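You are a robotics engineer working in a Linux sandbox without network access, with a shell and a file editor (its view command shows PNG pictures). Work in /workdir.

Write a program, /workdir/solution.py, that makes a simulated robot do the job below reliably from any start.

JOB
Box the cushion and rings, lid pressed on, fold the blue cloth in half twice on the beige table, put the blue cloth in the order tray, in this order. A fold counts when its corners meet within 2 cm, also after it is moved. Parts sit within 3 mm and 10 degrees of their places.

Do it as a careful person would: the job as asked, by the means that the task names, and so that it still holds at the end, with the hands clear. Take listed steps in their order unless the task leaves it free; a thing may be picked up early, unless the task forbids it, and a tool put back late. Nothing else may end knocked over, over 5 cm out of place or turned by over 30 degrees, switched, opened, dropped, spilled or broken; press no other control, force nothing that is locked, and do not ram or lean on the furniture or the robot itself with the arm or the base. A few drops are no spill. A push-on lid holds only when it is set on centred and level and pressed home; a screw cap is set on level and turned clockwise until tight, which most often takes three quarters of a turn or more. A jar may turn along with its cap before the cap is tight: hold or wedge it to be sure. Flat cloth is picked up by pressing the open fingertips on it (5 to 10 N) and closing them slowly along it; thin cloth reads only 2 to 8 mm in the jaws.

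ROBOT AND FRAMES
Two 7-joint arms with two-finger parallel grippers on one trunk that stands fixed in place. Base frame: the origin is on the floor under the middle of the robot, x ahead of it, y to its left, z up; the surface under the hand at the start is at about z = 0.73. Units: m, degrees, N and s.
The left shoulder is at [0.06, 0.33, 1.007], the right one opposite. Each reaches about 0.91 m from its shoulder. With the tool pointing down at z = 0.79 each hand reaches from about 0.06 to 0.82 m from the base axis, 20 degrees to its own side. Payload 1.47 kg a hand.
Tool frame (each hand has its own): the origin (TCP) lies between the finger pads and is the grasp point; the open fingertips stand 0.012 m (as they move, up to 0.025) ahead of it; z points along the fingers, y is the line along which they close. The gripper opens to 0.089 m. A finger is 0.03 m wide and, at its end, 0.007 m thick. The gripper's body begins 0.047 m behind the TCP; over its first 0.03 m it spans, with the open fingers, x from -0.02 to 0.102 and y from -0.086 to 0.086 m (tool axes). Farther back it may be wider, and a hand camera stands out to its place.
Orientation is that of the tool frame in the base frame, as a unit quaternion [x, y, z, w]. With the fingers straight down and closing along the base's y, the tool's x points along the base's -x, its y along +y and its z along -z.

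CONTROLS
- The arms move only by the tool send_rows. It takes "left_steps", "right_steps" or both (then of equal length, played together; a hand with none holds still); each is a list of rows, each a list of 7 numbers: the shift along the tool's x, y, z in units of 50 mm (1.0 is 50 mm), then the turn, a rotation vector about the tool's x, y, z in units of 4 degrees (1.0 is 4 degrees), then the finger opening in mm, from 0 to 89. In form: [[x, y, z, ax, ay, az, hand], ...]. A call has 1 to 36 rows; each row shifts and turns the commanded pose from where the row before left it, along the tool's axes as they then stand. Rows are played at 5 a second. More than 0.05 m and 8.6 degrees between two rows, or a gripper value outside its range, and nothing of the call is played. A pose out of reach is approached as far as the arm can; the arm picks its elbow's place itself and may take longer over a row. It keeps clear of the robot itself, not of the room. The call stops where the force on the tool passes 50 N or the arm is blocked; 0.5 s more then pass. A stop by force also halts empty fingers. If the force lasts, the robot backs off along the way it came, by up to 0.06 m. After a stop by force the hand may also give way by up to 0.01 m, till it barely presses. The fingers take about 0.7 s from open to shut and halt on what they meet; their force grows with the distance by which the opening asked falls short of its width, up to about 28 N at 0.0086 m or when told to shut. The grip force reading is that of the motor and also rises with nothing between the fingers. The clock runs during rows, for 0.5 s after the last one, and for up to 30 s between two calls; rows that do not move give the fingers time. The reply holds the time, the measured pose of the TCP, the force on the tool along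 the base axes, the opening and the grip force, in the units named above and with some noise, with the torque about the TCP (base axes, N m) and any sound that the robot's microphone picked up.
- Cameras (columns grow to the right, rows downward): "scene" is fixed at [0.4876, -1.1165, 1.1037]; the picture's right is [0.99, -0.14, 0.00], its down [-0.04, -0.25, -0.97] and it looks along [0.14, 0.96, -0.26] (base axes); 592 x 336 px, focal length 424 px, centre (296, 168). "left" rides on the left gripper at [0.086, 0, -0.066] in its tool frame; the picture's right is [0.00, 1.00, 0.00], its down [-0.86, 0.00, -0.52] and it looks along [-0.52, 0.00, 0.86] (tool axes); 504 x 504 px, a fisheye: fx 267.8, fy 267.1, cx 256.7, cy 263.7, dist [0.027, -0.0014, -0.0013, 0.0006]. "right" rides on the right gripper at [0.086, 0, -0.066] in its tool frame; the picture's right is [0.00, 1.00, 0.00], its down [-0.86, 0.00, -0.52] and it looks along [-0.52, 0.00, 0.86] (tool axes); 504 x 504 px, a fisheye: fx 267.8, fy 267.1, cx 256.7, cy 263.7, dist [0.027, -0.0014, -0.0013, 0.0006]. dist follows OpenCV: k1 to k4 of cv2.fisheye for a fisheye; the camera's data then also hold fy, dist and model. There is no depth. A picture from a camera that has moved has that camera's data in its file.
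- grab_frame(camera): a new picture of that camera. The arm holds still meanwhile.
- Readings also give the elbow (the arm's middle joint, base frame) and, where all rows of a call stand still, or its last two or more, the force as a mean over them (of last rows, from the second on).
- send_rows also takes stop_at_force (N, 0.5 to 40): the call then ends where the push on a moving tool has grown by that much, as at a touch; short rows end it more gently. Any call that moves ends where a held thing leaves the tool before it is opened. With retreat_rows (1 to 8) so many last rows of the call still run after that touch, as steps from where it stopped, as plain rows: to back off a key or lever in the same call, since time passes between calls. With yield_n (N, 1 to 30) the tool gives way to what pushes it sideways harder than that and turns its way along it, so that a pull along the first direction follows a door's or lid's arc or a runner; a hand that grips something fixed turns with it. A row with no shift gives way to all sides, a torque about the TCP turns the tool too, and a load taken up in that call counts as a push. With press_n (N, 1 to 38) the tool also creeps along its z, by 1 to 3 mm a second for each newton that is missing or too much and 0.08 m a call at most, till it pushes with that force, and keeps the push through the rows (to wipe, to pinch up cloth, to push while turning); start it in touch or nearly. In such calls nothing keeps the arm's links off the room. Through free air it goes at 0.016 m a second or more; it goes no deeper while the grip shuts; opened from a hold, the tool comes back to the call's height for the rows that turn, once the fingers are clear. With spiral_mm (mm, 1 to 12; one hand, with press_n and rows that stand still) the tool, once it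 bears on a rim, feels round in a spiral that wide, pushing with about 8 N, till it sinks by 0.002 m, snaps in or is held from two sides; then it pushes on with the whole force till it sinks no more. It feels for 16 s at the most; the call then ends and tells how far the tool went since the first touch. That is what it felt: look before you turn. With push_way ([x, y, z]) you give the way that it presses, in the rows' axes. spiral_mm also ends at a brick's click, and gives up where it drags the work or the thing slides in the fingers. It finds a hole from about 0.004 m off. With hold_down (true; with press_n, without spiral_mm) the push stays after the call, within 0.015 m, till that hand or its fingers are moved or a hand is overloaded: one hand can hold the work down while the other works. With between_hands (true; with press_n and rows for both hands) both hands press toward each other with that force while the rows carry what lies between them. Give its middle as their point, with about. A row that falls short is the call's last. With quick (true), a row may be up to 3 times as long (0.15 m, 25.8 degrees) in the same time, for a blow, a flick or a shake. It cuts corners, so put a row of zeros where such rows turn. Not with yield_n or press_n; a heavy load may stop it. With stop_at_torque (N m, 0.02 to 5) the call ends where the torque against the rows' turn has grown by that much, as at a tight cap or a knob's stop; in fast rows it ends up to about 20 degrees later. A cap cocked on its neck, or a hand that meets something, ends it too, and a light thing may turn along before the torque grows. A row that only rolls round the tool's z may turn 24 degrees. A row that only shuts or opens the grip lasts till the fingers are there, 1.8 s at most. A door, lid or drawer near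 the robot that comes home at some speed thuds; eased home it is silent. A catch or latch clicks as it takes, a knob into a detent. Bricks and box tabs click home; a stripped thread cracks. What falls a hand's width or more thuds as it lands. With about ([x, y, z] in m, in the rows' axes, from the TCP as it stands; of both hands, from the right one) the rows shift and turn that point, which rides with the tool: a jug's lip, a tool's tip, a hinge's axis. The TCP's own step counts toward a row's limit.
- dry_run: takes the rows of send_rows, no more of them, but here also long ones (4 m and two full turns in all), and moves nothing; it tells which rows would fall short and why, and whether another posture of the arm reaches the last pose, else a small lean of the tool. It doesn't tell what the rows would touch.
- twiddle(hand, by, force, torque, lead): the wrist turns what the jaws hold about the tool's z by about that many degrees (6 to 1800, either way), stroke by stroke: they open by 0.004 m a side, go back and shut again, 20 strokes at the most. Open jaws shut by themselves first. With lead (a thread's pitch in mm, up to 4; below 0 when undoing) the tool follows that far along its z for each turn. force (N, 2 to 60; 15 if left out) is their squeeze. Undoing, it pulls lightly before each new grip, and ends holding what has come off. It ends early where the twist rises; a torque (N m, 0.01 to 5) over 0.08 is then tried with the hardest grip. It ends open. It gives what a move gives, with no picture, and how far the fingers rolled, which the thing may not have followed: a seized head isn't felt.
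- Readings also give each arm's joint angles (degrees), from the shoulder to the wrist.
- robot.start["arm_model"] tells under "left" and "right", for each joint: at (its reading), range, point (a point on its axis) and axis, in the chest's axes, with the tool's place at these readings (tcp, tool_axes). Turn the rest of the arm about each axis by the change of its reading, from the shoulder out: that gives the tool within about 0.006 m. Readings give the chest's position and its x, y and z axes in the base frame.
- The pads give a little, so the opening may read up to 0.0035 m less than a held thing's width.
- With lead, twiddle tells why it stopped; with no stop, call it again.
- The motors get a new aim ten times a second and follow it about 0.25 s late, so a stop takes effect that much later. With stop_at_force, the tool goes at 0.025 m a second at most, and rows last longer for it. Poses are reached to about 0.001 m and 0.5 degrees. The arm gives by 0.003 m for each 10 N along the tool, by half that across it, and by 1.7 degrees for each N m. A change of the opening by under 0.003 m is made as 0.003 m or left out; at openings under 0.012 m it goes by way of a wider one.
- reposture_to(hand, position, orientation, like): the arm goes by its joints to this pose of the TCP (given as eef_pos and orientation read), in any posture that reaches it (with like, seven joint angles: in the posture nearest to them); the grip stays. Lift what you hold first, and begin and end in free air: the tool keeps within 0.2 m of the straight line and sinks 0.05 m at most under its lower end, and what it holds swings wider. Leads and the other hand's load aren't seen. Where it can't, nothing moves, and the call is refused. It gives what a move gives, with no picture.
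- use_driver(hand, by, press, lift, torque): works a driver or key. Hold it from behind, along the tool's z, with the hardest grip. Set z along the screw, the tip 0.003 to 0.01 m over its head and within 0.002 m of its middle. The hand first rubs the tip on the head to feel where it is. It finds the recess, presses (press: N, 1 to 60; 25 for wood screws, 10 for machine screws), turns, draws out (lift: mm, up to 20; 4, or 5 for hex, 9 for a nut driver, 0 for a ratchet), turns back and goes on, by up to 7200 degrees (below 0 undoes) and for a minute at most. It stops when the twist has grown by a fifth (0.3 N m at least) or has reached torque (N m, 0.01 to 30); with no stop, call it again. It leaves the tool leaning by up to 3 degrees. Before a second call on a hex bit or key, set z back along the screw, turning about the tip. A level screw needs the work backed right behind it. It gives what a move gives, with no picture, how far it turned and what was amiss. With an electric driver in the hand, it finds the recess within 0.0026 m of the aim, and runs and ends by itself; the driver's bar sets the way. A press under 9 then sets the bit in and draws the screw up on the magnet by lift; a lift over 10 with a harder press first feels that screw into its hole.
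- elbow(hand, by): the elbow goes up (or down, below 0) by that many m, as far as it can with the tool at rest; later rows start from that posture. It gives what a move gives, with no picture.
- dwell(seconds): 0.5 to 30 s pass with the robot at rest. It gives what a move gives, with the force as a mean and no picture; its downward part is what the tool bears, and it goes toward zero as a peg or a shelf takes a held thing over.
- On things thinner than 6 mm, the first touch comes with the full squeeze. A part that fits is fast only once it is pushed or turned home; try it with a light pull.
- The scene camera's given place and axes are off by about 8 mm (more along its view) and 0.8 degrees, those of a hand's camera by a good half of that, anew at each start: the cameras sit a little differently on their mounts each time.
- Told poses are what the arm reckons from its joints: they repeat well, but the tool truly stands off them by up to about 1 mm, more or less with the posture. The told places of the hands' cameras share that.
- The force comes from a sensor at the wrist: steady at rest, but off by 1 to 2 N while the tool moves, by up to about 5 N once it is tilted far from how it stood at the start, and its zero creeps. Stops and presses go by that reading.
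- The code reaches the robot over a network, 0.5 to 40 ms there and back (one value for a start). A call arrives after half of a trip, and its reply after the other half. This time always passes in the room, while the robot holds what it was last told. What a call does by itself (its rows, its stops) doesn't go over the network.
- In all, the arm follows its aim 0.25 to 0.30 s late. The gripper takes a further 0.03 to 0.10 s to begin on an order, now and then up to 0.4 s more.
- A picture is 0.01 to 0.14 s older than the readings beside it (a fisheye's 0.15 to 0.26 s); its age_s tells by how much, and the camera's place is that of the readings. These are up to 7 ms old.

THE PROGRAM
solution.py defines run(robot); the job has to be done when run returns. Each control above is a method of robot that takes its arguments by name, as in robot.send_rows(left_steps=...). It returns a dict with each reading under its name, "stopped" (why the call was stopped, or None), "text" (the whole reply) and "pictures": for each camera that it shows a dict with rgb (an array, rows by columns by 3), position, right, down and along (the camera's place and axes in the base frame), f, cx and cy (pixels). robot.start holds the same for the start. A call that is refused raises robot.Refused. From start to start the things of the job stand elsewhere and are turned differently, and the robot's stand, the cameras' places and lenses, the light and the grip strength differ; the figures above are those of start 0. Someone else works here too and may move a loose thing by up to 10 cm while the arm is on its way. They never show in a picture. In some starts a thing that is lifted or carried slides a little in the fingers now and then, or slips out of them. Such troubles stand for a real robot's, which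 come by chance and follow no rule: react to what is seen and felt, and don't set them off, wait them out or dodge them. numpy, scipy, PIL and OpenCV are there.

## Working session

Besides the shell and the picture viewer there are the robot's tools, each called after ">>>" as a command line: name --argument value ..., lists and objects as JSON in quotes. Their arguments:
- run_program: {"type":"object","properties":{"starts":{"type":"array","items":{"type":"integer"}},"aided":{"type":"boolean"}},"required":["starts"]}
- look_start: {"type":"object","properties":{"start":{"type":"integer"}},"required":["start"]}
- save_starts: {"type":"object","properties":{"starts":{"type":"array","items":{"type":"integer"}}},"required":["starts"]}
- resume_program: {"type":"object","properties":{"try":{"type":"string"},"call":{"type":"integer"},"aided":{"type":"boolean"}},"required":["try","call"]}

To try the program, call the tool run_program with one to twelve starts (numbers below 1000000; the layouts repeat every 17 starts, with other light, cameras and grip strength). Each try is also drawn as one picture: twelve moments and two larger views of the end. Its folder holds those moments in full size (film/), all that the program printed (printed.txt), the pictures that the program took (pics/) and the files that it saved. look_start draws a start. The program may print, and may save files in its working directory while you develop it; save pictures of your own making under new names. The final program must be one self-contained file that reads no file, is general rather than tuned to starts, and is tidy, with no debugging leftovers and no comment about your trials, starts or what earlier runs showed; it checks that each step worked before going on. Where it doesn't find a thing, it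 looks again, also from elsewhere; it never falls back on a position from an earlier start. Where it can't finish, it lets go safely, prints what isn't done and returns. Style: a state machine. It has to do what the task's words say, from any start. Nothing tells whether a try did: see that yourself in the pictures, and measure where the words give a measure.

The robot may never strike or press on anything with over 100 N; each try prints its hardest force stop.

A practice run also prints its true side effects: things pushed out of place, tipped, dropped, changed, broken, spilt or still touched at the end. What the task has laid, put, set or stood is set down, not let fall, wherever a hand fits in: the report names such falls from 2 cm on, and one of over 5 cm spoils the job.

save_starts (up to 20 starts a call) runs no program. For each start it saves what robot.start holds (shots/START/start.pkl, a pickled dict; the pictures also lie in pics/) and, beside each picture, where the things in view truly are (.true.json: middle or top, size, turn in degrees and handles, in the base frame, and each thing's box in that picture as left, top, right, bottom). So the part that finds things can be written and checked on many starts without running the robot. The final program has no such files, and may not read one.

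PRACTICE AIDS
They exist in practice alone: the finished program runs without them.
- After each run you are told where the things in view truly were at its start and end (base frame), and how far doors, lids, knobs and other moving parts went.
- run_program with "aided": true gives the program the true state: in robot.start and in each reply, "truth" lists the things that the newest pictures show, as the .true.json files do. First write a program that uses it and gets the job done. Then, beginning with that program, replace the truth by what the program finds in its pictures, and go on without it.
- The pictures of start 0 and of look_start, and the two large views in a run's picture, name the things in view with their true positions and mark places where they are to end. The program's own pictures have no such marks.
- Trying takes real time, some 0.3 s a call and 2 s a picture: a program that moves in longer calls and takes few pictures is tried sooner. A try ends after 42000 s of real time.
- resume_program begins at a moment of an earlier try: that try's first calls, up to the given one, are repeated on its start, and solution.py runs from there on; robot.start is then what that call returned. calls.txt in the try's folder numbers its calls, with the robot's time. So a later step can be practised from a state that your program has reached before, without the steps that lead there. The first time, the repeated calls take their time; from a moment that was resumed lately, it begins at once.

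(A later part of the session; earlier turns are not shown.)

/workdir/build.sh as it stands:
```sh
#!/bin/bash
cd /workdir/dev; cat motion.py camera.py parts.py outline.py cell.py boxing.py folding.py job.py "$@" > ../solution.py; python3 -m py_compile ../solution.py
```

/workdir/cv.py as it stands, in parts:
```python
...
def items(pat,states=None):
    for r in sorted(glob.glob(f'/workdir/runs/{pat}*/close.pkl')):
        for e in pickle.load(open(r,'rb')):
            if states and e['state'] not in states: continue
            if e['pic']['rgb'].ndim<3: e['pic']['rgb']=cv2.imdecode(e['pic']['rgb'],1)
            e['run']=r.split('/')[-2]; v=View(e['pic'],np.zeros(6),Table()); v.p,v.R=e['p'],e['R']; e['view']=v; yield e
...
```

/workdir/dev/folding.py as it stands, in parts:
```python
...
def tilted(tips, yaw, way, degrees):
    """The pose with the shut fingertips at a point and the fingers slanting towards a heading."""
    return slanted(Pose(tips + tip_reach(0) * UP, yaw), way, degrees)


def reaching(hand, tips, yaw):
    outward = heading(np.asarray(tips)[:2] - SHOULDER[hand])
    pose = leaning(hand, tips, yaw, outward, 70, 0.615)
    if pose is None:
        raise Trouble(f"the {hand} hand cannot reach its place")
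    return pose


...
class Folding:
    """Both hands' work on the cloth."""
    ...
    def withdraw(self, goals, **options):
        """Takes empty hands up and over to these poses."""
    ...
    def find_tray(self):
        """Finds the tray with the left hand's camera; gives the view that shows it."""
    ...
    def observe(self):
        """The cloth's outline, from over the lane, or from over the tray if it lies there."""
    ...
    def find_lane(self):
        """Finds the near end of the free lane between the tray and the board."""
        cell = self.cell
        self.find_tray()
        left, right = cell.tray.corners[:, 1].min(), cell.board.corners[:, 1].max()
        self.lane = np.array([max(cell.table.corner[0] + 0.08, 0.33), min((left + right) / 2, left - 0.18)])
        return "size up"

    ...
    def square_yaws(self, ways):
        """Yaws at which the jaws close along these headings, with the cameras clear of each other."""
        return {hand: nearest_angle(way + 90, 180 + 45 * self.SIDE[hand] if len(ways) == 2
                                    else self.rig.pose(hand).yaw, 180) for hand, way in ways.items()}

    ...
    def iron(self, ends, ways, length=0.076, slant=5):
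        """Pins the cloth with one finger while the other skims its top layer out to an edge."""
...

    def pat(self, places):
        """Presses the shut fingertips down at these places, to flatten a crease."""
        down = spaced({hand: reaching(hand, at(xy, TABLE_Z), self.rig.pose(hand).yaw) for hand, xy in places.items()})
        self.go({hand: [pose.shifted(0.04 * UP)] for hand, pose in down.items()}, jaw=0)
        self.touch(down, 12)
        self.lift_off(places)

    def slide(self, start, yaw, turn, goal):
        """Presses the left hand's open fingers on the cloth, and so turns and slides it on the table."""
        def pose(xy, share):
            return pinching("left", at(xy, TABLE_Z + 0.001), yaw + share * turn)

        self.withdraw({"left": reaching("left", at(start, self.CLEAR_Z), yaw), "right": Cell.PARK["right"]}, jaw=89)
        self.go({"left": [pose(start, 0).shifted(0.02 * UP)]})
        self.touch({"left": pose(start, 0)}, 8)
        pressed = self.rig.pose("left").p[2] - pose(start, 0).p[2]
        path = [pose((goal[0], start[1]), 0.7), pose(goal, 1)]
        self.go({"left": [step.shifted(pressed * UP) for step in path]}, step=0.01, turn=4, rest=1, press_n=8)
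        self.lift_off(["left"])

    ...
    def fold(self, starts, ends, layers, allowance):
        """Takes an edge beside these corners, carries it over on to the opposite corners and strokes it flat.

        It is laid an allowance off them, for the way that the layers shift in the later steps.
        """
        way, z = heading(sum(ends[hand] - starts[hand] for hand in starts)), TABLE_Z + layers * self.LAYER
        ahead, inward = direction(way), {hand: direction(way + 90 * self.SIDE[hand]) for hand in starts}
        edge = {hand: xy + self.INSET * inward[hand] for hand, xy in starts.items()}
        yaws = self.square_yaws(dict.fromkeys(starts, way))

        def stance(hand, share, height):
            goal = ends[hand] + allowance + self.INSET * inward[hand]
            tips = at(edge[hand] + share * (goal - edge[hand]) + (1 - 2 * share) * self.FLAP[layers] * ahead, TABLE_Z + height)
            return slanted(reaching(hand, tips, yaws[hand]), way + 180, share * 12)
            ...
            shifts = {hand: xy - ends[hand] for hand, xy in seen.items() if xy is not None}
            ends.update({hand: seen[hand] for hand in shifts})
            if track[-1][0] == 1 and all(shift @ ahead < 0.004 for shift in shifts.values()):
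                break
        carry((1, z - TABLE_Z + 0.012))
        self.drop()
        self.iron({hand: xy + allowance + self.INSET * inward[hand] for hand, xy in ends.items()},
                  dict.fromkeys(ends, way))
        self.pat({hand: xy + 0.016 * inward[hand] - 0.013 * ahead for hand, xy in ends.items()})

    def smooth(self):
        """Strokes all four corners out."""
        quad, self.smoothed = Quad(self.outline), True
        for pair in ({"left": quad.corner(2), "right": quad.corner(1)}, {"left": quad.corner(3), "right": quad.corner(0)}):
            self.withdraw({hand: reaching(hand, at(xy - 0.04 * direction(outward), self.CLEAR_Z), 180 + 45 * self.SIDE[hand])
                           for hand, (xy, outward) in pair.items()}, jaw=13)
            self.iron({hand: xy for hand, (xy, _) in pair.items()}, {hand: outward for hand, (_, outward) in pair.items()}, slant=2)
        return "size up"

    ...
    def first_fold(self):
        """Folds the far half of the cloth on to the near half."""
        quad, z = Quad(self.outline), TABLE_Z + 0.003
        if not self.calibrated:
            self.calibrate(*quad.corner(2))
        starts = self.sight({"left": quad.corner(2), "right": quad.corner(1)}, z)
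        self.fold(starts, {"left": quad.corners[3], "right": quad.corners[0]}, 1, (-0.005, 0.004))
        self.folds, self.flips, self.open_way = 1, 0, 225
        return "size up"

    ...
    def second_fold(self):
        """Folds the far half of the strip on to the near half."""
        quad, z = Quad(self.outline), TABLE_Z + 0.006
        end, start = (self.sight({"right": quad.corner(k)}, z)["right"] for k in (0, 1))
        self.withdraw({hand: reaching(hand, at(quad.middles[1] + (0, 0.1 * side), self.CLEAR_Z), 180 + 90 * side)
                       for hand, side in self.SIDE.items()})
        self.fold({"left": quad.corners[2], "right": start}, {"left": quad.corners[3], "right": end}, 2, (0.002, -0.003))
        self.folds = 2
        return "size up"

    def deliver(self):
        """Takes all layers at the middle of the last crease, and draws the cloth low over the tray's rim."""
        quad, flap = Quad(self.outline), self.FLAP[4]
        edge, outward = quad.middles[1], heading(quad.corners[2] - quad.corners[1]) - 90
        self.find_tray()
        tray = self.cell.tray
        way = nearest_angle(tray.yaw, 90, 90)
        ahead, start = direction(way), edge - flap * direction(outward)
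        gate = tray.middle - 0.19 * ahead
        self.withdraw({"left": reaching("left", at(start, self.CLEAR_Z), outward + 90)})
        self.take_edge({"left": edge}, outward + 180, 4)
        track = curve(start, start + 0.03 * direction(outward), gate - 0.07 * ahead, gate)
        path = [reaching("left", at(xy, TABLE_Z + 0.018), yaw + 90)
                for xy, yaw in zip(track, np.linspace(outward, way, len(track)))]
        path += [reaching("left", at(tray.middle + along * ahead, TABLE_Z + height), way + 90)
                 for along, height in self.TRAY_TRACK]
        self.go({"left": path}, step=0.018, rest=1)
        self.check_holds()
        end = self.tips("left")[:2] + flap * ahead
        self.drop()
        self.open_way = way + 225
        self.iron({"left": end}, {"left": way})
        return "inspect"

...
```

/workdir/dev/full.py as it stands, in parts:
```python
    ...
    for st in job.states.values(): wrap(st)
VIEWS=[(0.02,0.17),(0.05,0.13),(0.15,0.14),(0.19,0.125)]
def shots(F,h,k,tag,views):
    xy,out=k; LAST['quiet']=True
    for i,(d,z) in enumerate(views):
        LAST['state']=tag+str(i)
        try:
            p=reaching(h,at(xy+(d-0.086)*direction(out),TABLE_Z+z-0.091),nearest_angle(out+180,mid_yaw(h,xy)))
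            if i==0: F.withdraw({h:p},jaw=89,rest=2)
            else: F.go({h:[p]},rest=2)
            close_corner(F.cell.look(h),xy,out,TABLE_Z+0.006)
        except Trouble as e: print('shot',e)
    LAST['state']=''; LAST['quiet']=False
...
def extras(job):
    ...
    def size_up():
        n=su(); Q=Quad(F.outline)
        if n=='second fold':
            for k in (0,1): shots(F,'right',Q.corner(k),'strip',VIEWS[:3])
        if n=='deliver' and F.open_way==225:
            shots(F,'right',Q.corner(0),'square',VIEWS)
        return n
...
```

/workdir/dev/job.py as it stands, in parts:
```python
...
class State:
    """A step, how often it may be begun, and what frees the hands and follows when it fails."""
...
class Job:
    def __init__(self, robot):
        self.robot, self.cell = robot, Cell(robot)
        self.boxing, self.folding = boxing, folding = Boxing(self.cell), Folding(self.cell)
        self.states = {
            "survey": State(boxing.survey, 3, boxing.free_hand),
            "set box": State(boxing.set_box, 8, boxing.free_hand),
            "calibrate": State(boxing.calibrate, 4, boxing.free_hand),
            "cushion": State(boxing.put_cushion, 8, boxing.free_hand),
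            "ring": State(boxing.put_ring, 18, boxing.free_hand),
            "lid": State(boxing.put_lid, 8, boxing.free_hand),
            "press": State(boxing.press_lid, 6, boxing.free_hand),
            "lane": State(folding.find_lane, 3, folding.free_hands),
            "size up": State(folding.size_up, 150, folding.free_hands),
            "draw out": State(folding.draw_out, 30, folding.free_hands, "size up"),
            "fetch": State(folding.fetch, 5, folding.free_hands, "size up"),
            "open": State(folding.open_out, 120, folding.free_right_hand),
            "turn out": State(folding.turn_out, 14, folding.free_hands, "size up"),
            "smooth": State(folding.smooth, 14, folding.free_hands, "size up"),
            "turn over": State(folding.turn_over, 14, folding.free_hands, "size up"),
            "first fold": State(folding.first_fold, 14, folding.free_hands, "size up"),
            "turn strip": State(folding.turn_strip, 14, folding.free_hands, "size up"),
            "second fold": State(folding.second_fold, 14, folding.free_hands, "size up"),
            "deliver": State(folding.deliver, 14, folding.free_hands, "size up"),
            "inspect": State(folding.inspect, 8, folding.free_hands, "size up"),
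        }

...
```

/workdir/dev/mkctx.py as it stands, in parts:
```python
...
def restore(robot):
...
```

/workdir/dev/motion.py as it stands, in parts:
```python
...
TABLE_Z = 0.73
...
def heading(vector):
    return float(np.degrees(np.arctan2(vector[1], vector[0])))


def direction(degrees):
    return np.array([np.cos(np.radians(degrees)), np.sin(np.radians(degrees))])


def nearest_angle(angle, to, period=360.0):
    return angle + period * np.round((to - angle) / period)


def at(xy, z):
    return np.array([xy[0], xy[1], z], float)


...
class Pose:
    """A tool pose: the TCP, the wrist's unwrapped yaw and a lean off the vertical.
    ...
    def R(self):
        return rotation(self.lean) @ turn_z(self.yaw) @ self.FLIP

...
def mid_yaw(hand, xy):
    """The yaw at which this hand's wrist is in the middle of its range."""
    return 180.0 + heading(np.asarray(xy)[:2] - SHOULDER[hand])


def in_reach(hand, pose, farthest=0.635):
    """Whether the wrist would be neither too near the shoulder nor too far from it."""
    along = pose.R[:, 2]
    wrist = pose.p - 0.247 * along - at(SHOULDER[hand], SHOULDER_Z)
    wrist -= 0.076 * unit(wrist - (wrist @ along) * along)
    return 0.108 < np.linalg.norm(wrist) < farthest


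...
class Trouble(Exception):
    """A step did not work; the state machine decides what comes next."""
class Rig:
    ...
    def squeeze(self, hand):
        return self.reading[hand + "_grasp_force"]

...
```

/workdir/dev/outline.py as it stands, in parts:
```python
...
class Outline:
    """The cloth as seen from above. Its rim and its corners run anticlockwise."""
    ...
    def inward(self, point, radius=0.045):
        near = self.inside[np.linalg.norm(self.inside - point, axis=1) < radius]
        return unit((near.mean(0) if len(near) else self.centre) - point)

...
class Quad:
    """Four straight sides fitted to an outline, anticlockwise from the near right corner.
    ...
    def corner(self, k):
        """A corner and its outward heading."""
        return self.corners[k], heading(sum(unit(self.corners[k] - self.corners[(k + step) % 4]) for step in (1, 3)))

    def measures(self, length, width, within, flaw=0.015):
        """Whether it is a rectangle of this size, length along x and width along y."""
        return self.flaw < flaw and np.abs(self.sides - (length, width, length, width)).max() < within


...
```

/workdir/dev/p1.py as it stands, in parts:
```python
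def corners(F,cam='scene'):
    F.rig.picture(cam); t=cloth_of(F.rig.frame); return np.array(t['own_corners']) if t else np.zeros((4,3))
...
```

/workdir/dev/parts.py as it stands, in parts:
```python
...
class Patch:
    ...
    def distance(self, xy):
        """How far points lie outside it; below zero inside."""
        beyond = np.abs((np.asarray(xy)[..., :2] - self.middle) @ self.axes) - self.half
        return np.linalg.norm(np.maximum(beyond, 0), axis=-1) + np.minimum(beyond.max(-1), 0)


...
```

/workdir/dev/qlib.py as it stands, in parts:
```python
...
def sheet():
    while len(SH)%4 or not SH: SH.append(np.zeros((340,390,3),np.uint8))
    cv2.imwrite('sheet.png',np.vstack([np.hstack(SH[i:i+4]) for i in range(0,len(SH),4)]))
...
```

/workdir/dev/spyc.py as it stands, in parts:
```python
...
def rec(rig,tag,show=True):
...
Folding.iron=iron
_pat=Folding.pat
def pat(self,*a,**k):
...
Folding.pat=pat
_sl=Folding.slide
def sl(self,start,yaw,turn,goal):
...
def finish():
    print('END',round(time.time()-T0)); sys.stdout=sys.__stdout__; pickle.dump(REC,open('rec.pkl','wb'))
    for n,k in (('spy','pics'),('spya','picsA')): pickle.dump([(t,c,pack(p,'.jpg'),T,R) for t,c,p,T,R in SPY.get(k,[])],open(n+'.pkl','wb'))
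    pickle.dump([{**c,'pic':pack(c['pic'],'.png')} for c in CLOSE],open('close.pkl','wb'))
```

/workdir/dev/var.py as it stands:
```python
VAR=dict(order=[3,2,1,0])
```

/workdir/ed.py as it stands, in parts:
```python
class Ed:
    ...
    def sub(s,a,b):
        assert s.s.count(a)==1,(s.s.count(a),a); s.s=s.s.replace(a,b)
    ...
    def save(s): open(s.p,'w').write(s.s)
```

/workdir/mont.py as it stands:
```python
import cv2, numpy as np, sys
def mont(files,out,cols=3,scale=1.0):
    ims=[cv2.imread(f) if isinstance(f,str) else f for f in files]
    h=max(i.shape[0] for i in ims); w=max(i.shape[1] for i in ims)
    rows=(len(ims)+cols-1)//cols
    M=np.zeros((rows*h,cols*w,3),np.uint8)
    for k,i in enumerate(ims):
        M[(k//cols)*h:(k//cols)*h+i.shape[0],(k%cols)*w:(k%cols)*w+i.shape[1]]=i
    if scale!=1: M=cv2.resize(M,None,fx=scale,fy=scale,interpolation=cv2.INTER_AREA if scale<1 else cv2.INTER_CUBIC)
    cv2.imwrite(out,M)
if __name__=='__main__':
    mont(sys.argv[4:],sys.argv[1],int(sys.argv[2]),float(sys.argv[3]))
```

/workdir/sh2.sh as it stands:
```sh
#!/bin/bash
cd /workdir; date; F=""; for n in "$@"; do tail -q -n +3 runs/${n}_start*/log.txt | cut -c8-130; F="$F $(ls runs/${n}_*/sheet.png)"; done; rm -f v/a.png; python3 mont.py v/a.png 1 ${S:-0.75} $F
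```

```bash
cd /workdir && cat dev/boxing.py
```

```text
# --------------------------------------------------------------------------
# Boxing the cushion and the rings
# --------------------------------------------------------------------------

class Fit:
    """How a part is gripped and how it goes into or onto the box.

    grip: how far the fingertips reach down its sides; seat: its middle over
    the box's middle; depth: how far it goes in; corner: the corner of its
    mating outline; tilt: the pitch and roll at which that corner is entered
    first, by sink; over: it goes over its mate, not into it; force: the push.
    """

    def __init__(self, grip, seat=0.0, depth=0.0, corner=(0, 0), tilt=(0, 0), sink=0.0, over=False, force=0.0):
        self.grip, self.seat, self.depth, self.corner = grip, seat, depth, corner
        self.tilt, self.sink, self.over, self.force = tilt, sink, over, force


FITS = {
    BOX: Fit(0.010),
    CUSHION: Fit(0.009, 0.008, 0.012, (0.0415, 0.0185), (4, 9), 0.003, False, 12),
    RING: Fit(0.009, 0.020, 0.011, (0.0, 0.004), (0, 24), 0.0018, False, 8),
    LID: Fit(0.016, 0.0235, 0.012, (0.042, 0.019), (5.5, 12), 0.005, True, 25),
}


class Boxing:
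    """The right hand's work on the box, the cushion, the rings and the lid."""

    HAND = "right"
    FARTHEST_LEFT = 0.2
    LOOKOUTS = [Pose((0.42, -0.33, 1.03), 180), Pose((0.50, -0.12, 1.03), 180), Pose((0.30, -0.12, 0.98), 180),
                Pose((0.58, -0.30, 0.98), 180), Pose((0.30, -0.38, 0.98), 180), Pose((0.50, 0.06, 1.00), 180)]

    def __init__(self, cell):
        self.cell, self.rig = cell, cell.rig
        self.known = {shape: [] for shape in FITS}
        self.box = None
        self.has_cushion = False
        self.calibrated = False
        self.station = None
        self.origin = None
        self.blocked = []

    # ---- finding ----

    def in_box(self, body):
        return self.has_cushion and Patch(self.box.p, 0.083, 0.016, self.box.yaw).distance(body.p) < 0.003

    def note(self, view):
        """Takes what a view from high up shows as the places where to look for the things."""
        grid = Grid(view.p, 0.36, 0.0015)
        self.cell.table.extend(view)
        for shape in FITS:
            found = [body for body in spot(shape, view, grid)
                     if (shape is not RING or not self.in_box(body)) and body.p[1] < self.FARTHEST_LEFT]
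            self.known[shape] = found + [old for old in self.known[shape]
                                         if all(np.linalg.norm(old.p - new.p) > 0.03 for new in found)]

    def above(self, body, z=TABLE_Z + 0.11):
        """The pose from which the camera looks down on a body."""
        middle = mid_yaw(self.HAND, body.p)
        yaw = middle if body.shape is RING else nearest_angle(body.yaw, middle, 180)
        out = body.p[:2] + 0.075 * direction(yaw) - SHOULDER[self.HAND]
        return Pose(at(SHOULDER[self.HAND] + unit(out) * np.clip(np.linalg.norm(out), 0.175, 0.69), z), yaw)

    def measure(self, shape, view, near):
        """The exact pose of the thing of this shape that the view shows nearest to a place."""
        found = [body for body in spot(shape, view, Grid(near, 0.13, 0.001))
                 if shape is not RING or not self.in_box(body)]
        best = min(found, key=lambda body: np.linalg.norm(body.p[:2] - near[:2]), default=None)
        if best:
            guess, doubt = best, spread(4, 4, 5, 3, 0.1, 20) if shape is RING else spread(8, 8, 5, 8, 8, 10)
            best = fit(guess, [view], doubt)
            for slide in (0.012, -0.012, 0.024, -0.024):
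                if best.support < 0.8 and shape is not RING:
                    best = max(best, fit(guess.moved(np.array([slide, 0, 0, 0, 0, 0])), [view], doubt),
                               key=lambda body: body.support)
        here = best is not None and np.linalg.norm(best.p[:2] - near[:2]) < 0.02
        if shape is RING and not (here and best.support > 0.8):
            return self.flat_ring(view, best.p if here else near) or best
        return best

    def flat_ring(self, view, near):
        """A ring that seems to lie flat near a place, if a look from aside bears that out."""
        ring = spot_flat_ring(view, near, TABLE_Z + RING.size[1] + 0.009 * (self.cell.board.distance(near) < 0))
        if ring is None:
            return None
        aside = self.cell.look_from(Pose(at(ring.p, TABLE_Z + 0.08), mid_yaw(self.HAND, ring.p)))
        ring = fit(ring, [aside], spread(4, 4, 2, 3, 0.1, 3))
        return ring if ring.support > 0.8 else None

    def locate(self, shape):
        """Finds a thing from close above; where it is not in its place, looks for it from high up."""
        lookouts = iter(self.LOOKOUTS)
        for _ in range(14):
            if not self.known[shape]:
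                lookout = next(lookouts, None)
                if lookout is None:
                    break
                self.note(self.cell.look_from(lookout))
                continue
            guess = self.known[shape].pop(0)
            view = self.cell.look_from(self.above(guess))
            body = self.measure(shape, view, guess.p)
            if body and body.support > 0.3 and np.linalg.norm(body.p[:2] - guess.p[:2]) > 0.035:
                self.known[shape].insert(0, body)
            elif body and body.support > 0.5:
                return body, view
        raise Trouble(f"the {shape.name} was not found")

    def find_box(self, view=None):
        """The box's pose: from the view if it is still in its place, else by looking for it."""
        shape, rise = (CUSHION, FITS[CUSHION].seat) if self.has_cushion else (BOX, 0.0)
        body = Body(shape, self.box.p + rise * UP, self.box.R)
        if view:
            body = fit(body, [view], spread(5, 5, 1, 1, 1, 4))
        if body.support < 0.7:
            self.known[shape] = [body]
            body, view = self.locate(shape)
        self.box = Body(BOX, body.place((0, 0, -rise)), body.R)
        return view

    def level_box(self):
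        return Body(BOX, at(self.box.p, TABLE_Z + BOX.size[2] / 2), turn_z(self.box.yaw))

    def spare_place(self, ring):
        """A place for a ring near the table's right edge, clear of the other things."""
        places = [at((x, self.cell.table.corner[1] + 0.055), TABLE_Z + RING.size[2] / 2) for x in np.arange(0.42, 0.7, 0.03)]
        return max(places, key=lambda place: min(self.room([place], ring), self.cell.board.distance(place) + 0.05, 0.11))

    def free_place(self, view):
        """A bare, level place near the board with room for the fingers, away from the cloth's side."""
        grid = Grid(view.p, 0.36, 0.003)
        xy = grid.points(TABLE_Z)[..., :2]
        free = bare_table(view, grid) & (self.cell.board.distance(xy) > 0.005)
        for body in self.known[CUSHION] + self.known[RING] + self.known[LID]:
            free &= Patch(body.p, *body.shape.size[:2], body.yaw).distance(xy) > 0.008
        room = ndimage.minimum_filter(ndimage.distance_transform_edt(free) * grid.cell, (int(0.05 / grid.cell), 1))
        reach = np.linalg.norm(xy - SHOULDER[self.HAND], axis=2)
        worth = np.minimum(room, 0.065) - 0.3 * np.maximum(0, reach - 0.56) \
            - 0.3 * np.maximum(0, 0.35 - reach) - 0.25 * np.maximum(0, xy[..., 1] - self.cell.board.middle[1] + 0.05)
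        inside = self.cell.table.depth(xy)
        worth -= 0.6 * np.maximum(0, 0.13 - inside)
        worth[(room < 0.04) | (reach > 0.65) | (inside < 0.09)] = -1
        best = np.unravel_index(np.argmax(worth), worth.shape)
        return worth[best], xy[best]

    # ---- handling ----

    def room(self, points, but=None):
        """How far points are from the nearest of the things known, leaving one body out."""
        others = [other for other in sum(self.known.values(), [self.box] if self.box else [])
                  if but is None or np.linalg.norm(other.p[:2] - but.p[:2]) > 0.015
                  and (other.shape is not but.shape or but.shape is RING)]
        return min((Patch(other.p, *other.shape.size[:2], other.yaw).distance(points).min() for other in others),
                   default=1.0)

    def grip_point(self, body, opening):
        """The place along a thing, from its middle, where the fingers best pass the things beside it."""
        fingers = np.array([(x, side * (opening / 2000 + 0.004), 0) for x in (-0.015, 0, 0.015) for side in (-1, 1)])
        body = facing(body, at(direction(mid_yaw(self.HAND, body.p)), 0))
        slides = np.array([0, -0.5, 0.5, -1, 1]) * (0.012 if body.shape is RING else 0.032)
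        return max(slides, key=lambda slide: min(self.room(body.place(fingers + (slide, 0, 0)), body), 0.01)
                   - 0.1 * abs(slide) - 0.02 * self.blocked.count(slide))

    def grasp_pose(self, body, slide):
        """The pose that takes a thing squarely by its sides, pitched as far as the arm's reach needs."""
        shape, middle = body.shape, mid_yaw(self.HAND, body.p)
        upright = turn_z(body.yaw) if shape is RING else body.R
        upright = facing(Body(shape, body.p, upright), at(direction(middle), 0)).R
        for pitch in np.radians([0, -6, 6, -12, 12, -18, 18, -24, -30]):
            height = shape.size[2] / 2 - FITS[shape].grip + (shape is not RING) * 0.012 * np.sin(abs(pitch))
            tips = body.p + upright @ (slide, 0, height)
            R = upright @ Pose.FLIP @ rotation([0, -pitch, 0])
            pose = Pose.of(tips - tip_reach(shape.size[1]) * R[:, 2], R, middle)
            if in_reach(self.HAND, pose):
                return pose
        raise Trouble(f"the {shape.name} is out of reach")

    def pick(self, body, first_view):
        """Takes a thing by its sides after a last look at it; gives its pose in the tool's frame."""
        rig, shape = self.rig, body.shape
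        opening = 1000 * shape.size[1] + (18 if self.calibrated else 22)
        slide = self.grip_point(body, opening)
        grasp = self.grasp_pose(body, slide)
        self.cell.travel(self.HAND, grasp.shifted(-0.03 * grasp.R[:, 2]), jaw=opening)
        view = self.cell.look()
        turns = (3, 0.1, 4) if shape is RING else (4, 4, 3)
        if self.calibrated:
            body = fit(body, [first_view, view], spread(3, 3, 6, *turns))
        body = fit(body, [view], spread(3, 3, 0.3 if self.calibrated else 4, *turns))
        if body.support < 0.5:
            raise Trouble(f"the {shape.name} is no longer in its place")
        grasp = self.grasp_pose(body, slide)
        inward = grasp.R[:, 2]
        if rig.move(self.HAND, grasp.shifted(-0.018 * inward), step=0.01, rest=1, stop_at_force=8):
            rig.move(self.HAND, grasp.shifted((0 if self.calibrated else 0.018) * inward), step=0.004, stop_at_force=4)
        if (grasp.p - rig.pose(self.HAND).p) @ inward > FITS[shape].grip - 0.004:
            self.blocked.append(slide)
            raise Trouble(f"the fingers met something beside the {shape.name}")
        if not self.calibrated:
            rig.move(self.HAND, rig.pose(self.HAND).shifted(-0.005 * inward), step=0.005)
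        self.blocked = []
        self.origin = rig.pose(self.HAND)
        rig.set_jaws([self.HAND], max(13.0, 1000 * shape.size[1] + 4))
        rig.shut(self.HAND, max(0.0, 1000 * shape.size[1] - 9))
        self.check_hold(shape, 0.001)
        tool = rig.pose(self.HAND)
        p, up = tool.R.T @ (body.p - tool.p), tool.R.T @ (UP if shape is RING else body.R[:, 2])
        return Body(shape, (p[0], 0, p[2]), rotation([0, np.arctan2(-up[0], -up[2]), 0]) @ np.diag([1.0, -1.0, -1.0]))

    def check_hold(self, shape, askew=0.003):
        if not -0.003 < self.rig.width(self.HAND) - shape.size[1] < askew:
            raise Trouble(f"the {shape.name} is not square between the fingers")

    def see_held(self, held, view):
        """Measures how a thing sits in the fingers now; gives its pose in the base frame."""
        self.check_hold(held.shape)
        tool = self.rig.pose(self.HAND)
        guess = Body(held.shape, tool.p + tool.R @ held.p, tool.R @ held.R)
        aside = 0.5 if self.calibrated else 4
        doubt = spread(4, aside, 1.5, 0.3, 0.1, 0.3) if held.shape is RING else spread(5, aside, 4, 0.5, 6, 0.5)
        body = fit(guess, [view], doubt)
        for slide in ((0, 0, -0.005), (0.007, 0, -0.002), (-0.007, 0, -0.002)):
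            if body.support < 0.7:
                body = max(body, fit(guess.moved(np.r_[slide, 0, 0, 0]), [view], doubt), key=lambda b: b.support)
        if body.support < 0.45:
            raise Trouble(f"the {held.shape.name} is not seen in the fingers")
        return body

    def carrier(self, body):
        """A function that gives the tool's pose for any pose of the body now held."""
        tool = self.rig.pose(self.HAND)

        def holding(goal):
            turn = goal.R @ body.R.T
            return Pose.of(goal.p + turn @ (tool.p - body.p), turn @ tool.R, tool.yaw)

        return holding

    def let_go(self, shape):
        self.rig.set_jaws([self.HAND], 1000 * shape.size[1] + 12, 2)
        self.origin = None
        self.cell.rise(self.HAND)

    def set_down(self, held, xy):
        """Stands the held thing on the table, level and lengthwise ahead."""
        shape = held.shape
        body = self.see_held(held, self.cell.look_from(Pose(at(xy, TABLE_Z + 0.08), 180)))
        holding = self.carrier(body)
        goal = facing(Body(shape, at(xy, TABLE_Z + shape.size[2] / 2), np.eye(3)), body.R[:, 0])
        self.rig.move(self.HAND, holding(goal).shifted(0.016 * UP), step=0.015)
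        self.rig.move(self.HAND, holding(goal).shifted(-0.016 * UP), step=0.003, stop_at_force=4)
        self.check_hold(shape)
        if not self.rig.stopped:
            raise Trouble(f"the {shape.name} did not meet the table")
        self.rig.press([self.HAND], 6, 3)
        self.let_go(shape)
        return goal

    def stand_up(self, ring):
        """Takes a ring that lies flat across its width, and stands it near the table's right edge."""
        rig, cell = self.rig, self.cell

        def holding(centre, yaw, pitch):
            pose = Pose(centre, yaw, np.radians(pitch) * at(direction(yaw + 90), 0))
            return pose.shifted(pose.R @ (0.007, 0, 0.002 - tip_reach(0.022)))

        def fingers(yaw):
            return [ring.p[:2] + x * direction(yaw) + y * direction(yaw + 90)
                    for x in (-0.022, -0.007, 0.008) for y in (-0.021, 0.021)]

        yaw = max(mid_yaw(self.HAND, ring.p) + np.array([0, 30, -30, 60, -60, 90, -90]),
                  key=lambda yaw: min(self.room(fingers(yaw), ring), 0.012) - 0.02 * self.blocked.count(round(yaw, -1)))
        cell.travel(self.HAND, holding(ring.p + 0.035 * UP, yaw, -6), jaw=34)
        ring = fit(ring, [cell.look()], spread(4, 4, 2, 3, 0.1, 3))
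        grasp = holding(ring.p, yaw, -6)
        rig.move(self.HAND, grasp.shifted(0.012 * UP), grasp.shifted(-0.01 * UP), step=0.003, stop_at_force=3)
        rig.move(self.HAND, rig.pose(self.HAND).shifted(0.0015 * UP))
        self.origin = rig.pose(self.HAND)
        rig.shut(self.HAND, 13)
        if abs(rig.width(self.HAND) - RING.size[0]) > 0.003:
            self.blocked.append(round(yaw, -1))
            raise Trouble("the flat ring is not between the fingers")
        spot = self.spare_place(ring)
        cell.travel(self.HAND, holding(spot + 0.15 * UP, 270, 0))
        upright = holding(spot, 270, 80)
        if not rig.move(self.HAND, upright.shifted(0.15 * UP), upright.shifted(0.03 * UP), step=0.03):
            raise Trouble("the ring cannot be stood up")
        rig.move(self.HAND, upright.shifted(-0.008 * UP), step=0.003, stop_at_force=3)
        rig.move(self.HAND, rig.pose(self.HAND).shifted(0.0005 * UP))
        rig.set_jaws([self.HAND], 40, 4)
        self.origin, self.blocked = None, []
        back = rig.pose(self.HAND).shifted(-0.04 * upright.R[:, 2])
        rig.move(self.HAND, back, back.shifted(0.15 * UP), holding(spot + 0.2 * UP, 225, 0), step=0.03)
        self.known[RING].insert(0, Body(RING, spot, np.eye(3)))

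    def sink(self, seated):
        """Lowers the held part towards its seat till it touches; gives how far short it is."""
        self.rig.move(self.HAND, self.rig.pose(self.HAND).at_height(seated.p[2] - 0.005), step=0.002, stop_at_force=3)
        return self.rig.pose(self.HAND).p[2] - seated.p[2]

    def enter_by_corner(self, holding, on_rim):
        """Dips one corner past the rim, pushes the light box flush with it side by side and levels the part."""
        how = FITS[on_rim.shape]
        side = np.sign(on_rim.R[0, 0]) * (-1 if how.over else 1)
        corner = np.array([side * how.corner[0], side * how.corner[1], -on_rim.shape.size[2] / 2])
        way = np.sign([*how.corner, 0]) * np.sign(on_rim.R[0, 0]) / 1000

        def stage(along, across, sink, pitch, roll):
            R = on_rim.R @ rotation(np.radians([0, side * pitch * how.tilt[0], 0])) \
                @ rotation(np.radians([-side * roll * how.tilt[1], 0, 0]))
            place = on_rim.place(corner + way * (along, across, 0) - sink * UP)
            return holding(Body(on_rim.shape, place - R @ corner, R))

        self.rig.move(self.HAND, stage(0, 0, -0.005, 0, 0), stage(-2.5, -2.5, -0.005, 0.5, 0.5),
                      stage(-2.5, -2.5, -0.003, 1, 1), step=0.005, turn=5, rest=1)
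        pushes = [(-2.5, -2.5, 1, 1), (2, -2.5, 1, 1), (2, 2, 1, 1), (2, 2, 1, 1), (3.5, 2, 1, 1), (4.5, 2, 0, 1),
                  (4.5, 2, 0, 1), (4.5, 3.5, 0, 1)] if how.tilt[0] else [(0, -2.5, 1, 1), (0, 3.5, 1, 1)]
        pushes += [(pushes[-1][0], 3.5 + 1.5 * share, 0, 1 - share) for share in (0.25, 0.5, 0.75, 1)]
        self.rig.move(self.HAND, *(stage(x, y, how.sink, pitch, roll) for x, y, pitch, roll in pushes),
                      step=0.002, turn=3, stop_at_force=8, rest=1)

    def insert(self, held, pick_place=lambda view: 0.0):
        """Takes the held part to its seat in the box and presses it home."""
        rig, shape, how = self.rig, held.shape, FITS[held.shape]
        rig.sounds = ""
        for _ in range(4):
            view = self.find_box(self.cell.look_from(self.above(self.box)))
            body = self.see_held(held, view)
            holding = self.carrier(body)
            self.box = facing(self.box, body.R[:, 0])
            seat = Body(shape, self.box.place((pick_place(view), 0, how.seat)), turn_z(self.box.yaw))
            seated = holding(seat)
            self.cell.travel(self.HAND, seated.shifted((how.depth + 0.016) * UP))
            rig.move(self.HAND, seated.shifted((how.depth + 0.005) * UP), step=0.01, rest=1)
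            short = self.sink(seated)
            self.check_hold(shape)
            if how.depth - 0.0035 < short < how.depth + 0.004:
                rim = short if abs(short - how.depth) < 0.0025 else how.depth
                self.enter_by_corner(holding, Body(shape, seat.p + rim * UP, seat.R))
                short = self.sink(seated)
                self.check_hold(shape)
            entered = -0.003 < short < how.depth - 0.0035 and np.linalg.norm(rig.pose(self.HAND).lean - seated.lean) < 0.06
            if entered:
                rig.press([self.HAND], how.force if short < 0.003 else 8, 7)
            if "snap" in rig.sounds or entered and rig.pose(self.HAND).p[2] < seated.p[2] + 0.0025:
                return self.let_go(shape)
            rig.move(self.HAND, rig.pose(self.HAND).shifted(0.025 * UP), step=0.005)
        raise Trouble(f"the {shape.name} does not go in")

    def free_hand(self):
        """Puts what the hand holds back where it came from, and lifts the open hand clear."""
        rig = self.rig
        if self.origin and 1000 * rig.width(self.HAND) > rig.jaw[self.HAND] + 3:
            now = rig.pose(self.HAND)
            if np.linalg.norm(now.p - self.origin.p) > 0.01:
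                rig.move(self.HAND, now.at_height(Cell.TRAVEL_Z), self.origin.at_height(Cell.TRAVEL_Z),
                         self.origin.shifted(0.025 * UP), step=0.03)
                rig.move(self.HAND, self.origin.shifted(-0.02 * UP), step=0.003, stop_at_force=3)
            rig.set_jaws([self.HAND], min(89, 1000 * rig.width(self.HAND) + 12), 2)
        self.origin = None
        self.cell.rise(self.HAND)
        now = rig.pose(self.HAND)
        rig.move(self.HAND, Pose(at(now.p, TABLE_Z + 0.24), mid_yaw(self.HAND, now.p)), jaw=89, rest=2)
        rig.unwind(self.HAND)
        self.note(self.cell.look())

    def empty_pockets(self, view):
        """The places along the box of the pockets that show no copper."""
        patch = np.stack(np.meshgrid(np.linspace(-0.006, 0.006, 9), np.linspace(-0.002, 0.002, 3), 0.029), -1)[:, :, 0]
        return [x for x in (-POCKET_PITCH, 0.0, POCKET_PITCH)
                if np.median(view.sample(view.green, view.project(self.box.place(patch + (x, 0, 0))))) > -0.2]

    # ---- states ----

    def survey(self):
        self.rig.follow({hand: [pose] for hand, pose in Cell.PARK.items()}, jaw=89, rest=2)
        views = []
        for lookout in self.LOOKOUTS:
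            views.append(self.cell.look_from(lookout))
            self.note(views[-1])
            self.cell.board = self.cell.board or spot_board(views[-1], Grid(views[-1].p, 0.36, 0.0015))
            if len(views) > 1 and self.cell.board and all(self.known.values()):
                worth, self.station = max((self.free_place(view) for view in views), key=lambda place: place[0])
                if worth > -0.03:
                    return "set box"
        raise Trouble("not all things were found, or no free place for the box")

    def set_box(self):
        self.box = self.set_down(self.pick(*self.locate(BOX)), self.station)
        return "calibrate"

    def calibrate(self):
        poses = [Pose(at(self.box.p[:2] + back * direction(yaw), TABLE_Z + z), yaw)
                 for yaw, back, z in ((180, 0.02, 0.09), (100, 0.08, 0.10), (180, 0.06, 0.25), (260, 0.08, 0.10))]
        self.rig.set_jaws([self.HAND], 89)
        views = [self.cell.look_from(pose) for pose in poses]
        seen = [self.measure(BOX, view, self.box.p) for view in views]
        mount = calibrate(self.level_box(), views, seen) if all(body and body.support > 0.6 for body in seen) else None
        if mount is None:
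            self.find_box()
            raise Trouble("the views of the box disagree")
        self.cell.mounts["right"], self.calibrated = mount, True
        return "cushion"

    def put_cushion(self):
        self.has_cushion = False
        self.insert(self.pick(*self.locate(CUSHION)))
        self.has_cushion = True
        self.find_box(self.cell.look_from(self.above(self.box)))
        if self.box.tilt > 5 or abs(self.box.p[2] - TABLE_Z - BOX.size[2] / 2) > 0.003:
            self.known[CUSHION] = [Body(CUSHION, self.box.p, self.box.R)]
            self.box = self.level_box()
            raise Trouble("the cushion is not seated")
        return "ring"

    def put_ring(self):
        if not self.empty_pockets(self.find_box(self.cell.look_from(self.above(self.box)))):
            return "lid"
        ring, view = self.locate(RING)
        if ring.tilt > 45:
            self.stand_up(ring)
            return "ring"
        held = self.pick(ring, view)
        if abs(held.p[0]) > 0.004:
            self.known[RING].insert(0, self.set_down(held, self.spare_place(ring)))
        else:
            self.insert(held, lambda view: self.empty_pockets(view)[0])
        return "ring"

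    def put_lid(self):
        self.insert(self.pick(*self.locate(LID)))
        return "press"

    def press_lid(self):
        """Presses on the lid with the fingertips, unless it has been heard to snap home."""
        rig = self.rig
        for along in (0.0, 0.02, -0.02):
            if "snap" in rig.sounds:
                break
            self.known[LID] = [Body(LID, self.box.p + FITS[LID].seat * UP, self.box.R)]
            lid, _ = self.locate(LID)
            if lid.tilt > 5 or abs(lid.p[2] - self.box.p[2] - FITS[LID].seat) > 0.005:
                self.known[LID] = [lid]
                return "lid"
            self.box = Body(BOX, at(lid.p, self.box.p[2]), turn_z(lid.yaw))
            touch = Pose(lid.place((along, 0, 0.04)), nearest_angle(lid.yaw, mid_yaw(self.HAND, lid.p), 180))
            self.cell.travel(self.HAND, touch.shifted(0.012 * UP), jaw=20)
            rig.move(self.HAND, touch.shifted(-0.008 * UP), step=0.002, stop_at_force=3)
            for force in (14, 26, 33, 38):
                if "snap" not in rig.sounds:
                    rig.press([self.HAND], force, 8)
            self.cell.rise(self.HAND)
        if "snap" not in rig.sounds:
            raise Trouble("the lid did not snap home")
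        return "lane"
```

```bash
cd /workdir && cat dev/cell.py; grep -n -i "trouble" runs/105_start89/log.txt | head -5; grep -h -i "trouble" runs/{099,105}_start*/log.txt | sort | uniq -c | sort -rn | head -24
```

```text
# --------------------------------------------------------------------------
# The work cell: the arms, their cameras and what stands fixed
# --------------------------------------------------------------------------

class Cell:
    TRAVEL_Z = TABLE_Z + 0.105
    PARK = {"left": Pose((0.40, 0.34, 1.03), 180), "right": Pose((0.42, -0.33, 1.03), 180)}

    def __init__(self, robot):
        self.rig = Rig(robot)
        self.mounts = {hand: np.zeros(6) for hand in SHOULDER}
        self.table = Table()
        self.board = None
        self.tray = None

    def look(self, hand="right"):
        """A view from a hand's camera. The table's colour is known as the right one shows it."""
        return View(self.rig.picture(hand), self.mounts[hand], self.table,
                    self.table.colour if hand == "right" else None)

    def rise(self, hand):
        """Lifts an empty hand straight up to a safe height."""
        for _ in range(3):
            now = self.rig.pose(hand)
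            if now.p[2] > self.TRAVEL_Z - 0.003 or self.rig.move(hand, now.at_height(self.TRAVEL_Z), step=0.02):
                return

    def travel(self, hand, goal, jaw=None):
        """Goes up to a safe height, across, and down to the goal."""
        now = self.rig.pose(hand)
        path = [now.at_height(self.TRAVEL_Z)] if now.p[2] < self.TRAVEL_Z - 0.003 else []
        path += [goal.at_height(self.TRAVEL_Z)] if goal.p[2] < self.TRAVEL_Z else []
        if not self.rig.move(hand, *path, goal, jaw=jaw, rest=2):
            raise Trouble(self.rig.reading["stopped"] or f"the {hand} hand cannot reach its place")

    def look_from(self, pose):
        self.travel("right", pose)
        return self.look()
27:  trouble: stopped in row 9 (right hand): the held thing left the tool; the commanded pose is now the measured one
51:  trouble: the ring was not found
57:  trouble: the ring was not found
63:  trouble: the ring was not found
69:  trouble: the ring was not found
     34   trouble: the cloth is not between the fingers
     20   trouble: no part of the cloth's rim can be taken
     15   trouble: time cap
     15   trouble: the ring was not found
     10   trouble: a layer stayed behind
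      9   trouble: TRUTH strip
      6   trouble: TRUTH square
      5   trouble: a hand cannot reach its place
      5   trouble: TRUTH tray
      4   trouble: the cloth does not lie folded in the tray
      4   trouble: stopped in row 3 (left hand): the held thing left the tool; the commanded pose is now the measured one
      2   trouble: stopped in row 9 (right hand): the held thing left the tool; the commanded pose is now the measured one
      2   trouble: stopped in row 4 (left hand): the held thing left the tool; the commanded pose is now the measured one
      2   trouble: stopped in row 3 (right hand): the held thing left the tool; the commanded pose is now the measured one
      1   trouble: the right hand cannot reach its place
      1   trouble: the cushion is not seated
      1   trouble: stopped in row 8 (right hand): the held thing left the tool; the commanded pose is now the measured one
      1   trouble: stopped in row 27 (left hand): the held thing left the tool; the commanded pose is now the measured one
      1   trouble: stopped in row 25 (left hand): the held thing left the tool; the commanded pose is now the measured one
      1   trouble: stopped in row 2 (right hand): the held thing left the tool; the commanded pose is now the measured one
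      1   trouble: stopped in row 13 (left hand): the arm was blocked (hand on the other arm); the commanded pose is now the measured one
      1   trouble: not all things were found, or no free place for the box
      1   trouble: a corner of the cloth does not show clearly
```

```bash
cd /workdir && cp dev/folding.py dev/folding_v9.py && python3 - <<'E'
from ed import Ed
e=Ed('cell.py')
e.sub('"""Goes up to a safe height, across, and down to the goal."""','"""Goes up to a safe height, across, and down to the goal; slowly with something in the hand."""')
e.sub("goal, jaw=jaw, rest=2):","goal, jaw=jaw, step=0.02 if self.rig.squeeze(hand) > 10 else 0.045, rest=2):")
e.save()
e=Ed('folding.py')
s=open('dev/folding.py').read()
a=s.index("    def pat(self"); b=s.index("    def slide(self")
e.sub(s[a:b],'''    def iron_corners(self, corners):
        """Strokes corners out, each given as its place and its outward heading."""
        ends, ways = ({hand: corner[k] for hand, corner in corners.items()} for k in (0, 1))
        yaws = self.square_yaws(ways)
        self.withdraw({hand: reaching(hand, at(ends[hand] - 0.04 * direction(ways[hand]), self.CLEAR_Z), yaws[hand])
                       for hand in corners}, jaw=13)
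        self.iron(ends, ways, slant=2)

''')
e.sub("        self.pat({hand: xy + 0.016 * inward[hand] - 0.013 * ahead for hand, xy in ends.items()})\n","        return ends\n")
e.sub('''        It is laid an allowance off them, for the way that the layers shift in the later steps.
''','''        It is laid an allowance off them, for the way that the layers shift in the later steps.
        Gives the places of the doubled corners.
''')
a=s.index("        for pair in ({"); b=s.index('        return "size up"',a)
e.sub(s[a:b],'''        self.iron_corners({"left": quad.corner(2), "right": quad.corner(1)})
        self.iron_corners({"left": quad.corner(3), "right": quad.corner(0)})
''')
e.sub('''        self.fold(starts, {"left": quad.corners[3], "right": quad.corners[0]}, 1, (-0.005, 0.004))
''','''        ends = self.fold(starts, {"left": quad.corners[3], "right": quad.corners[0]}, 1, (-0.004, 0.004))
        self.iron_corners({"left": (ends["left"], 135), "right": (ends["right"], 225)})
''')
e.sub('''        self.fold({"left": quad.corners[2], "right": start}, {"left": quad.corners[3], "right": end}, 2, (0.002, -0.003))
''','''        ends = self.fold({"left": quad.corners[2], "right": start}, {"left": quad.corners[3], "right": end},
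                         2, (0.003, -0.003))
        self.withdraw({"left": self.ASIDE})
        self.iron_corners({"right": (ends["right"], 225)})
''')
a=s.index('        return "inspect"')
e.sub(s[a:],'''        return "flatten"

    def corner_in_tray(self):
        """Makes sure that a square lies inside the tray; gives its open corner."""
        self.outline = Outline(self.find_tray(), self.cell.tray.middle)
        if not self.outline.found or self.cell.tray.distance(self.outline.rim).max() > -0.002 \\
                or not Quad(self.outline).measures(0.155, 0.155, 0.025, 0.02):
            self.folds, self.draws = 0, 1
            raise Trouble("the cloth does not lie folded in the tray")
        quad = Quad(self.outline)
        return quad.corner(np.argmax(quad.corners @ direction(self.open_way)))

    def flatten(self):
        self.iron_corners({"left": self.corner_in_tray()})
        return "inspect"

    def inspect(self):
        self.corner_in_tray()
        return "done"
''')
e.save()
e=Ed('job.py')
e.sub('''            "inspect": State''','''            "flatten": State(folding.flatten, 10, folding.free_hands, "inspect"),
            "inspect": State''')
e.save()
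s=open('dev/full.py').read()
s=s.replace("VIEWS=[(0.02,0.17),(0.05,0.13),(0.15,0.14),(0.19,0.125)]","VIEWS=[(0.02,0.17,0),(0.075,0.14,0),(0.13,0.12,15),(0.075,0.08,25),(0.02,0.085,25)]")
s=s.replace("for i,(d,z) in","for i,(d,z,tilt) in")
s=s.replace("p=reaching(h,at(xy+(d-0.086)*direction(out),TABLE_Z+z-0.091),nearest_angle(out+180,mid_yaw(h,xy)))",
"p=tilted(np.zeros(3),nearest_angle(out+180,mid_yaw(h,xy)),out+180,tilt); p=Pose(at(xy+d*direction(out),TABLE_Z+z)-p.R@(0.086,0,-0.066),p.yaw,p.lean)\n            if not in_reach(h,p): print('shot far',tag,i); continue")
s=s.replace("'strip',VIEWS[:3])","'strip',VIEWS[:2]+VIEWS[3:4])")
open('dev/full.py','w').write(s)
s=open('dev/spyc.py').read()
a=s.index("_pat=Folding.pat"); b=s.index("_sl=Folding.slide"); s=s[:a]+s[b:]
open('dev/spyc.py','w').write(s)
E
cat > dev/q29.py <<'E'
def run(robot):
    job=restore(robot); F=job.folding; rig=F.rig; h='left'
    try:
        F.outline=F.observe(); LAST['order']=VAR.get('order'); Q=Quad(F.outline)
        LAST['state']='deliver'; rec(rig,'before'); F.iron_corners({'right':Q.corner(0)})
        shots(F,'right',Q.corner(0),'square',VIEWS)
        for c in CLOSE[-4:]: SH.append(cv2.resize(c['pic']['rgb'][60:400,60:450,::-1],(390,340)))
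        F.deliver(); F.flatten(); F.inspect(); Q=Quad(F.outline); k=Q.corner(np.argmax(Q.corners@direction(F.open_way))); xy,out=k
        shots(F,h,k,'tray',VIEWS)
        for c in CLOSE[-4:]: SH.append(cv2.resize(c['pic']['rgb'][60:400,60:450,::-1],(390,340)))
    except Trouble as e: print('TROUBLE',e)
    finally: sheet(); finish()
E
grep -n "def flatten" dev/*.py | grep -v _v; ./var.sh "dict(order=[3,2,1,0])" qlib.py mlib.py full.py q29.py
```

```text
dev/camera.py:96:def flatten(eye, points, z):
dev/folding.py:657:    def flatten(self):
```

>>> resume_program --try "105_start92" --call 373 --aided true

```text
start 92: the program ran to its end; ended at 690 s after 84 calls; force stops 0; side effects: none; picture: runs/117_start92/film.png
truly, at the start (base frame, m): ring box middle [0.479, -0.032, 0.738], turned 5.0 degrees; ring cushion middle [0.529, -0.284, 0.747], turned -161.0 degrees; copper ring middle [0.385, -0.2, 0.75], turned -110.0 degrees; copper ring middle [0.526, -0.119, 0.741], turned -130.0 degrees; copper ring middle [0.311, -0.214, 0.75], turned 80.0 degrees; ring box lid middle [0.51, -0.215, 0.751], turned 177.0 degrees; blue cloth middle [0.482, 0.215, 0.746], its own corners [[0.531, 0.117, 0.731], [0.491, 0.215, 0.731], [0.406, 0.355, 0.731], [0.553, 0.213, 0.731]], 26% lying open; beige table top [0.646, 0.152, 0.73], turned 90.0 degrees; order tray top [0.44, 0.492, 0.734], turned -105.0 degrees; grey work board middle [0.38, -0.213, 0.737], turned -84.0 degrees; order tray middle [0.44, 0.492, 0.744], turned -105.0 degrees
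truly, at the end (base frame, m): ring box middle [0.692, -0.252, 0.738], turned -2.0 degrees; ring box lid middle [0.692, -0.252, 0.762], turned 178.0 degrees; blue cloth middle [0.457, 0.476, 0.738], its own corners [[0.527, 0.392, 0.745], [0.513, 0.372, 0.738], [0.509, 0.394, 0.737], [0.508, 0.393, 0.735]], 28% lying open; beige table top [0.646, 0.152, 0.73], turned 90.0 degrees; order tray top [0.44, 0.492, 0.734], turned -105.0 degrees; order tray middle [0.44, 0.492, 0.744], turned -105.0 degrees; grey work board middle [0.38, -0.213, 0.737], turned -84.0 degrees
```

```bash
cd /workdir && S=1 ./sh2.sh 117 | grep -v "observe"
```

```text
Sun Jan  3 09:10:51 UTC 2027
  delive before   -1,4,6 -11,15,14 -8,19,17 XY 21 3D 27
  delive ironed   -2,3,5 -15,15,10 -11,17,11 XY 21 3D 23
  delive before   -2,3,5 -15,15,10 -11,17,11 XY 21 3D 23
  delive pinched  -1,3,5 -14,15,10 -10,17,11 XY 21 3D 23
pinch l 5.5mm 20N
  delive dropped  4,0,5 -3,13,13 5,8,14 XY 15 3D 18
  delive ironed   3,1,6 0,13,14 20,2,12 XY 23 3D 24
  delive final    1,-1,2 -19,-10,3 4,-19,10 XY 24 3D 25
inspect top2 cover 0.32 true [21, 25, 22, 2] quad [171, 178, 161, 165] flaw 14 in tray -0.006
```

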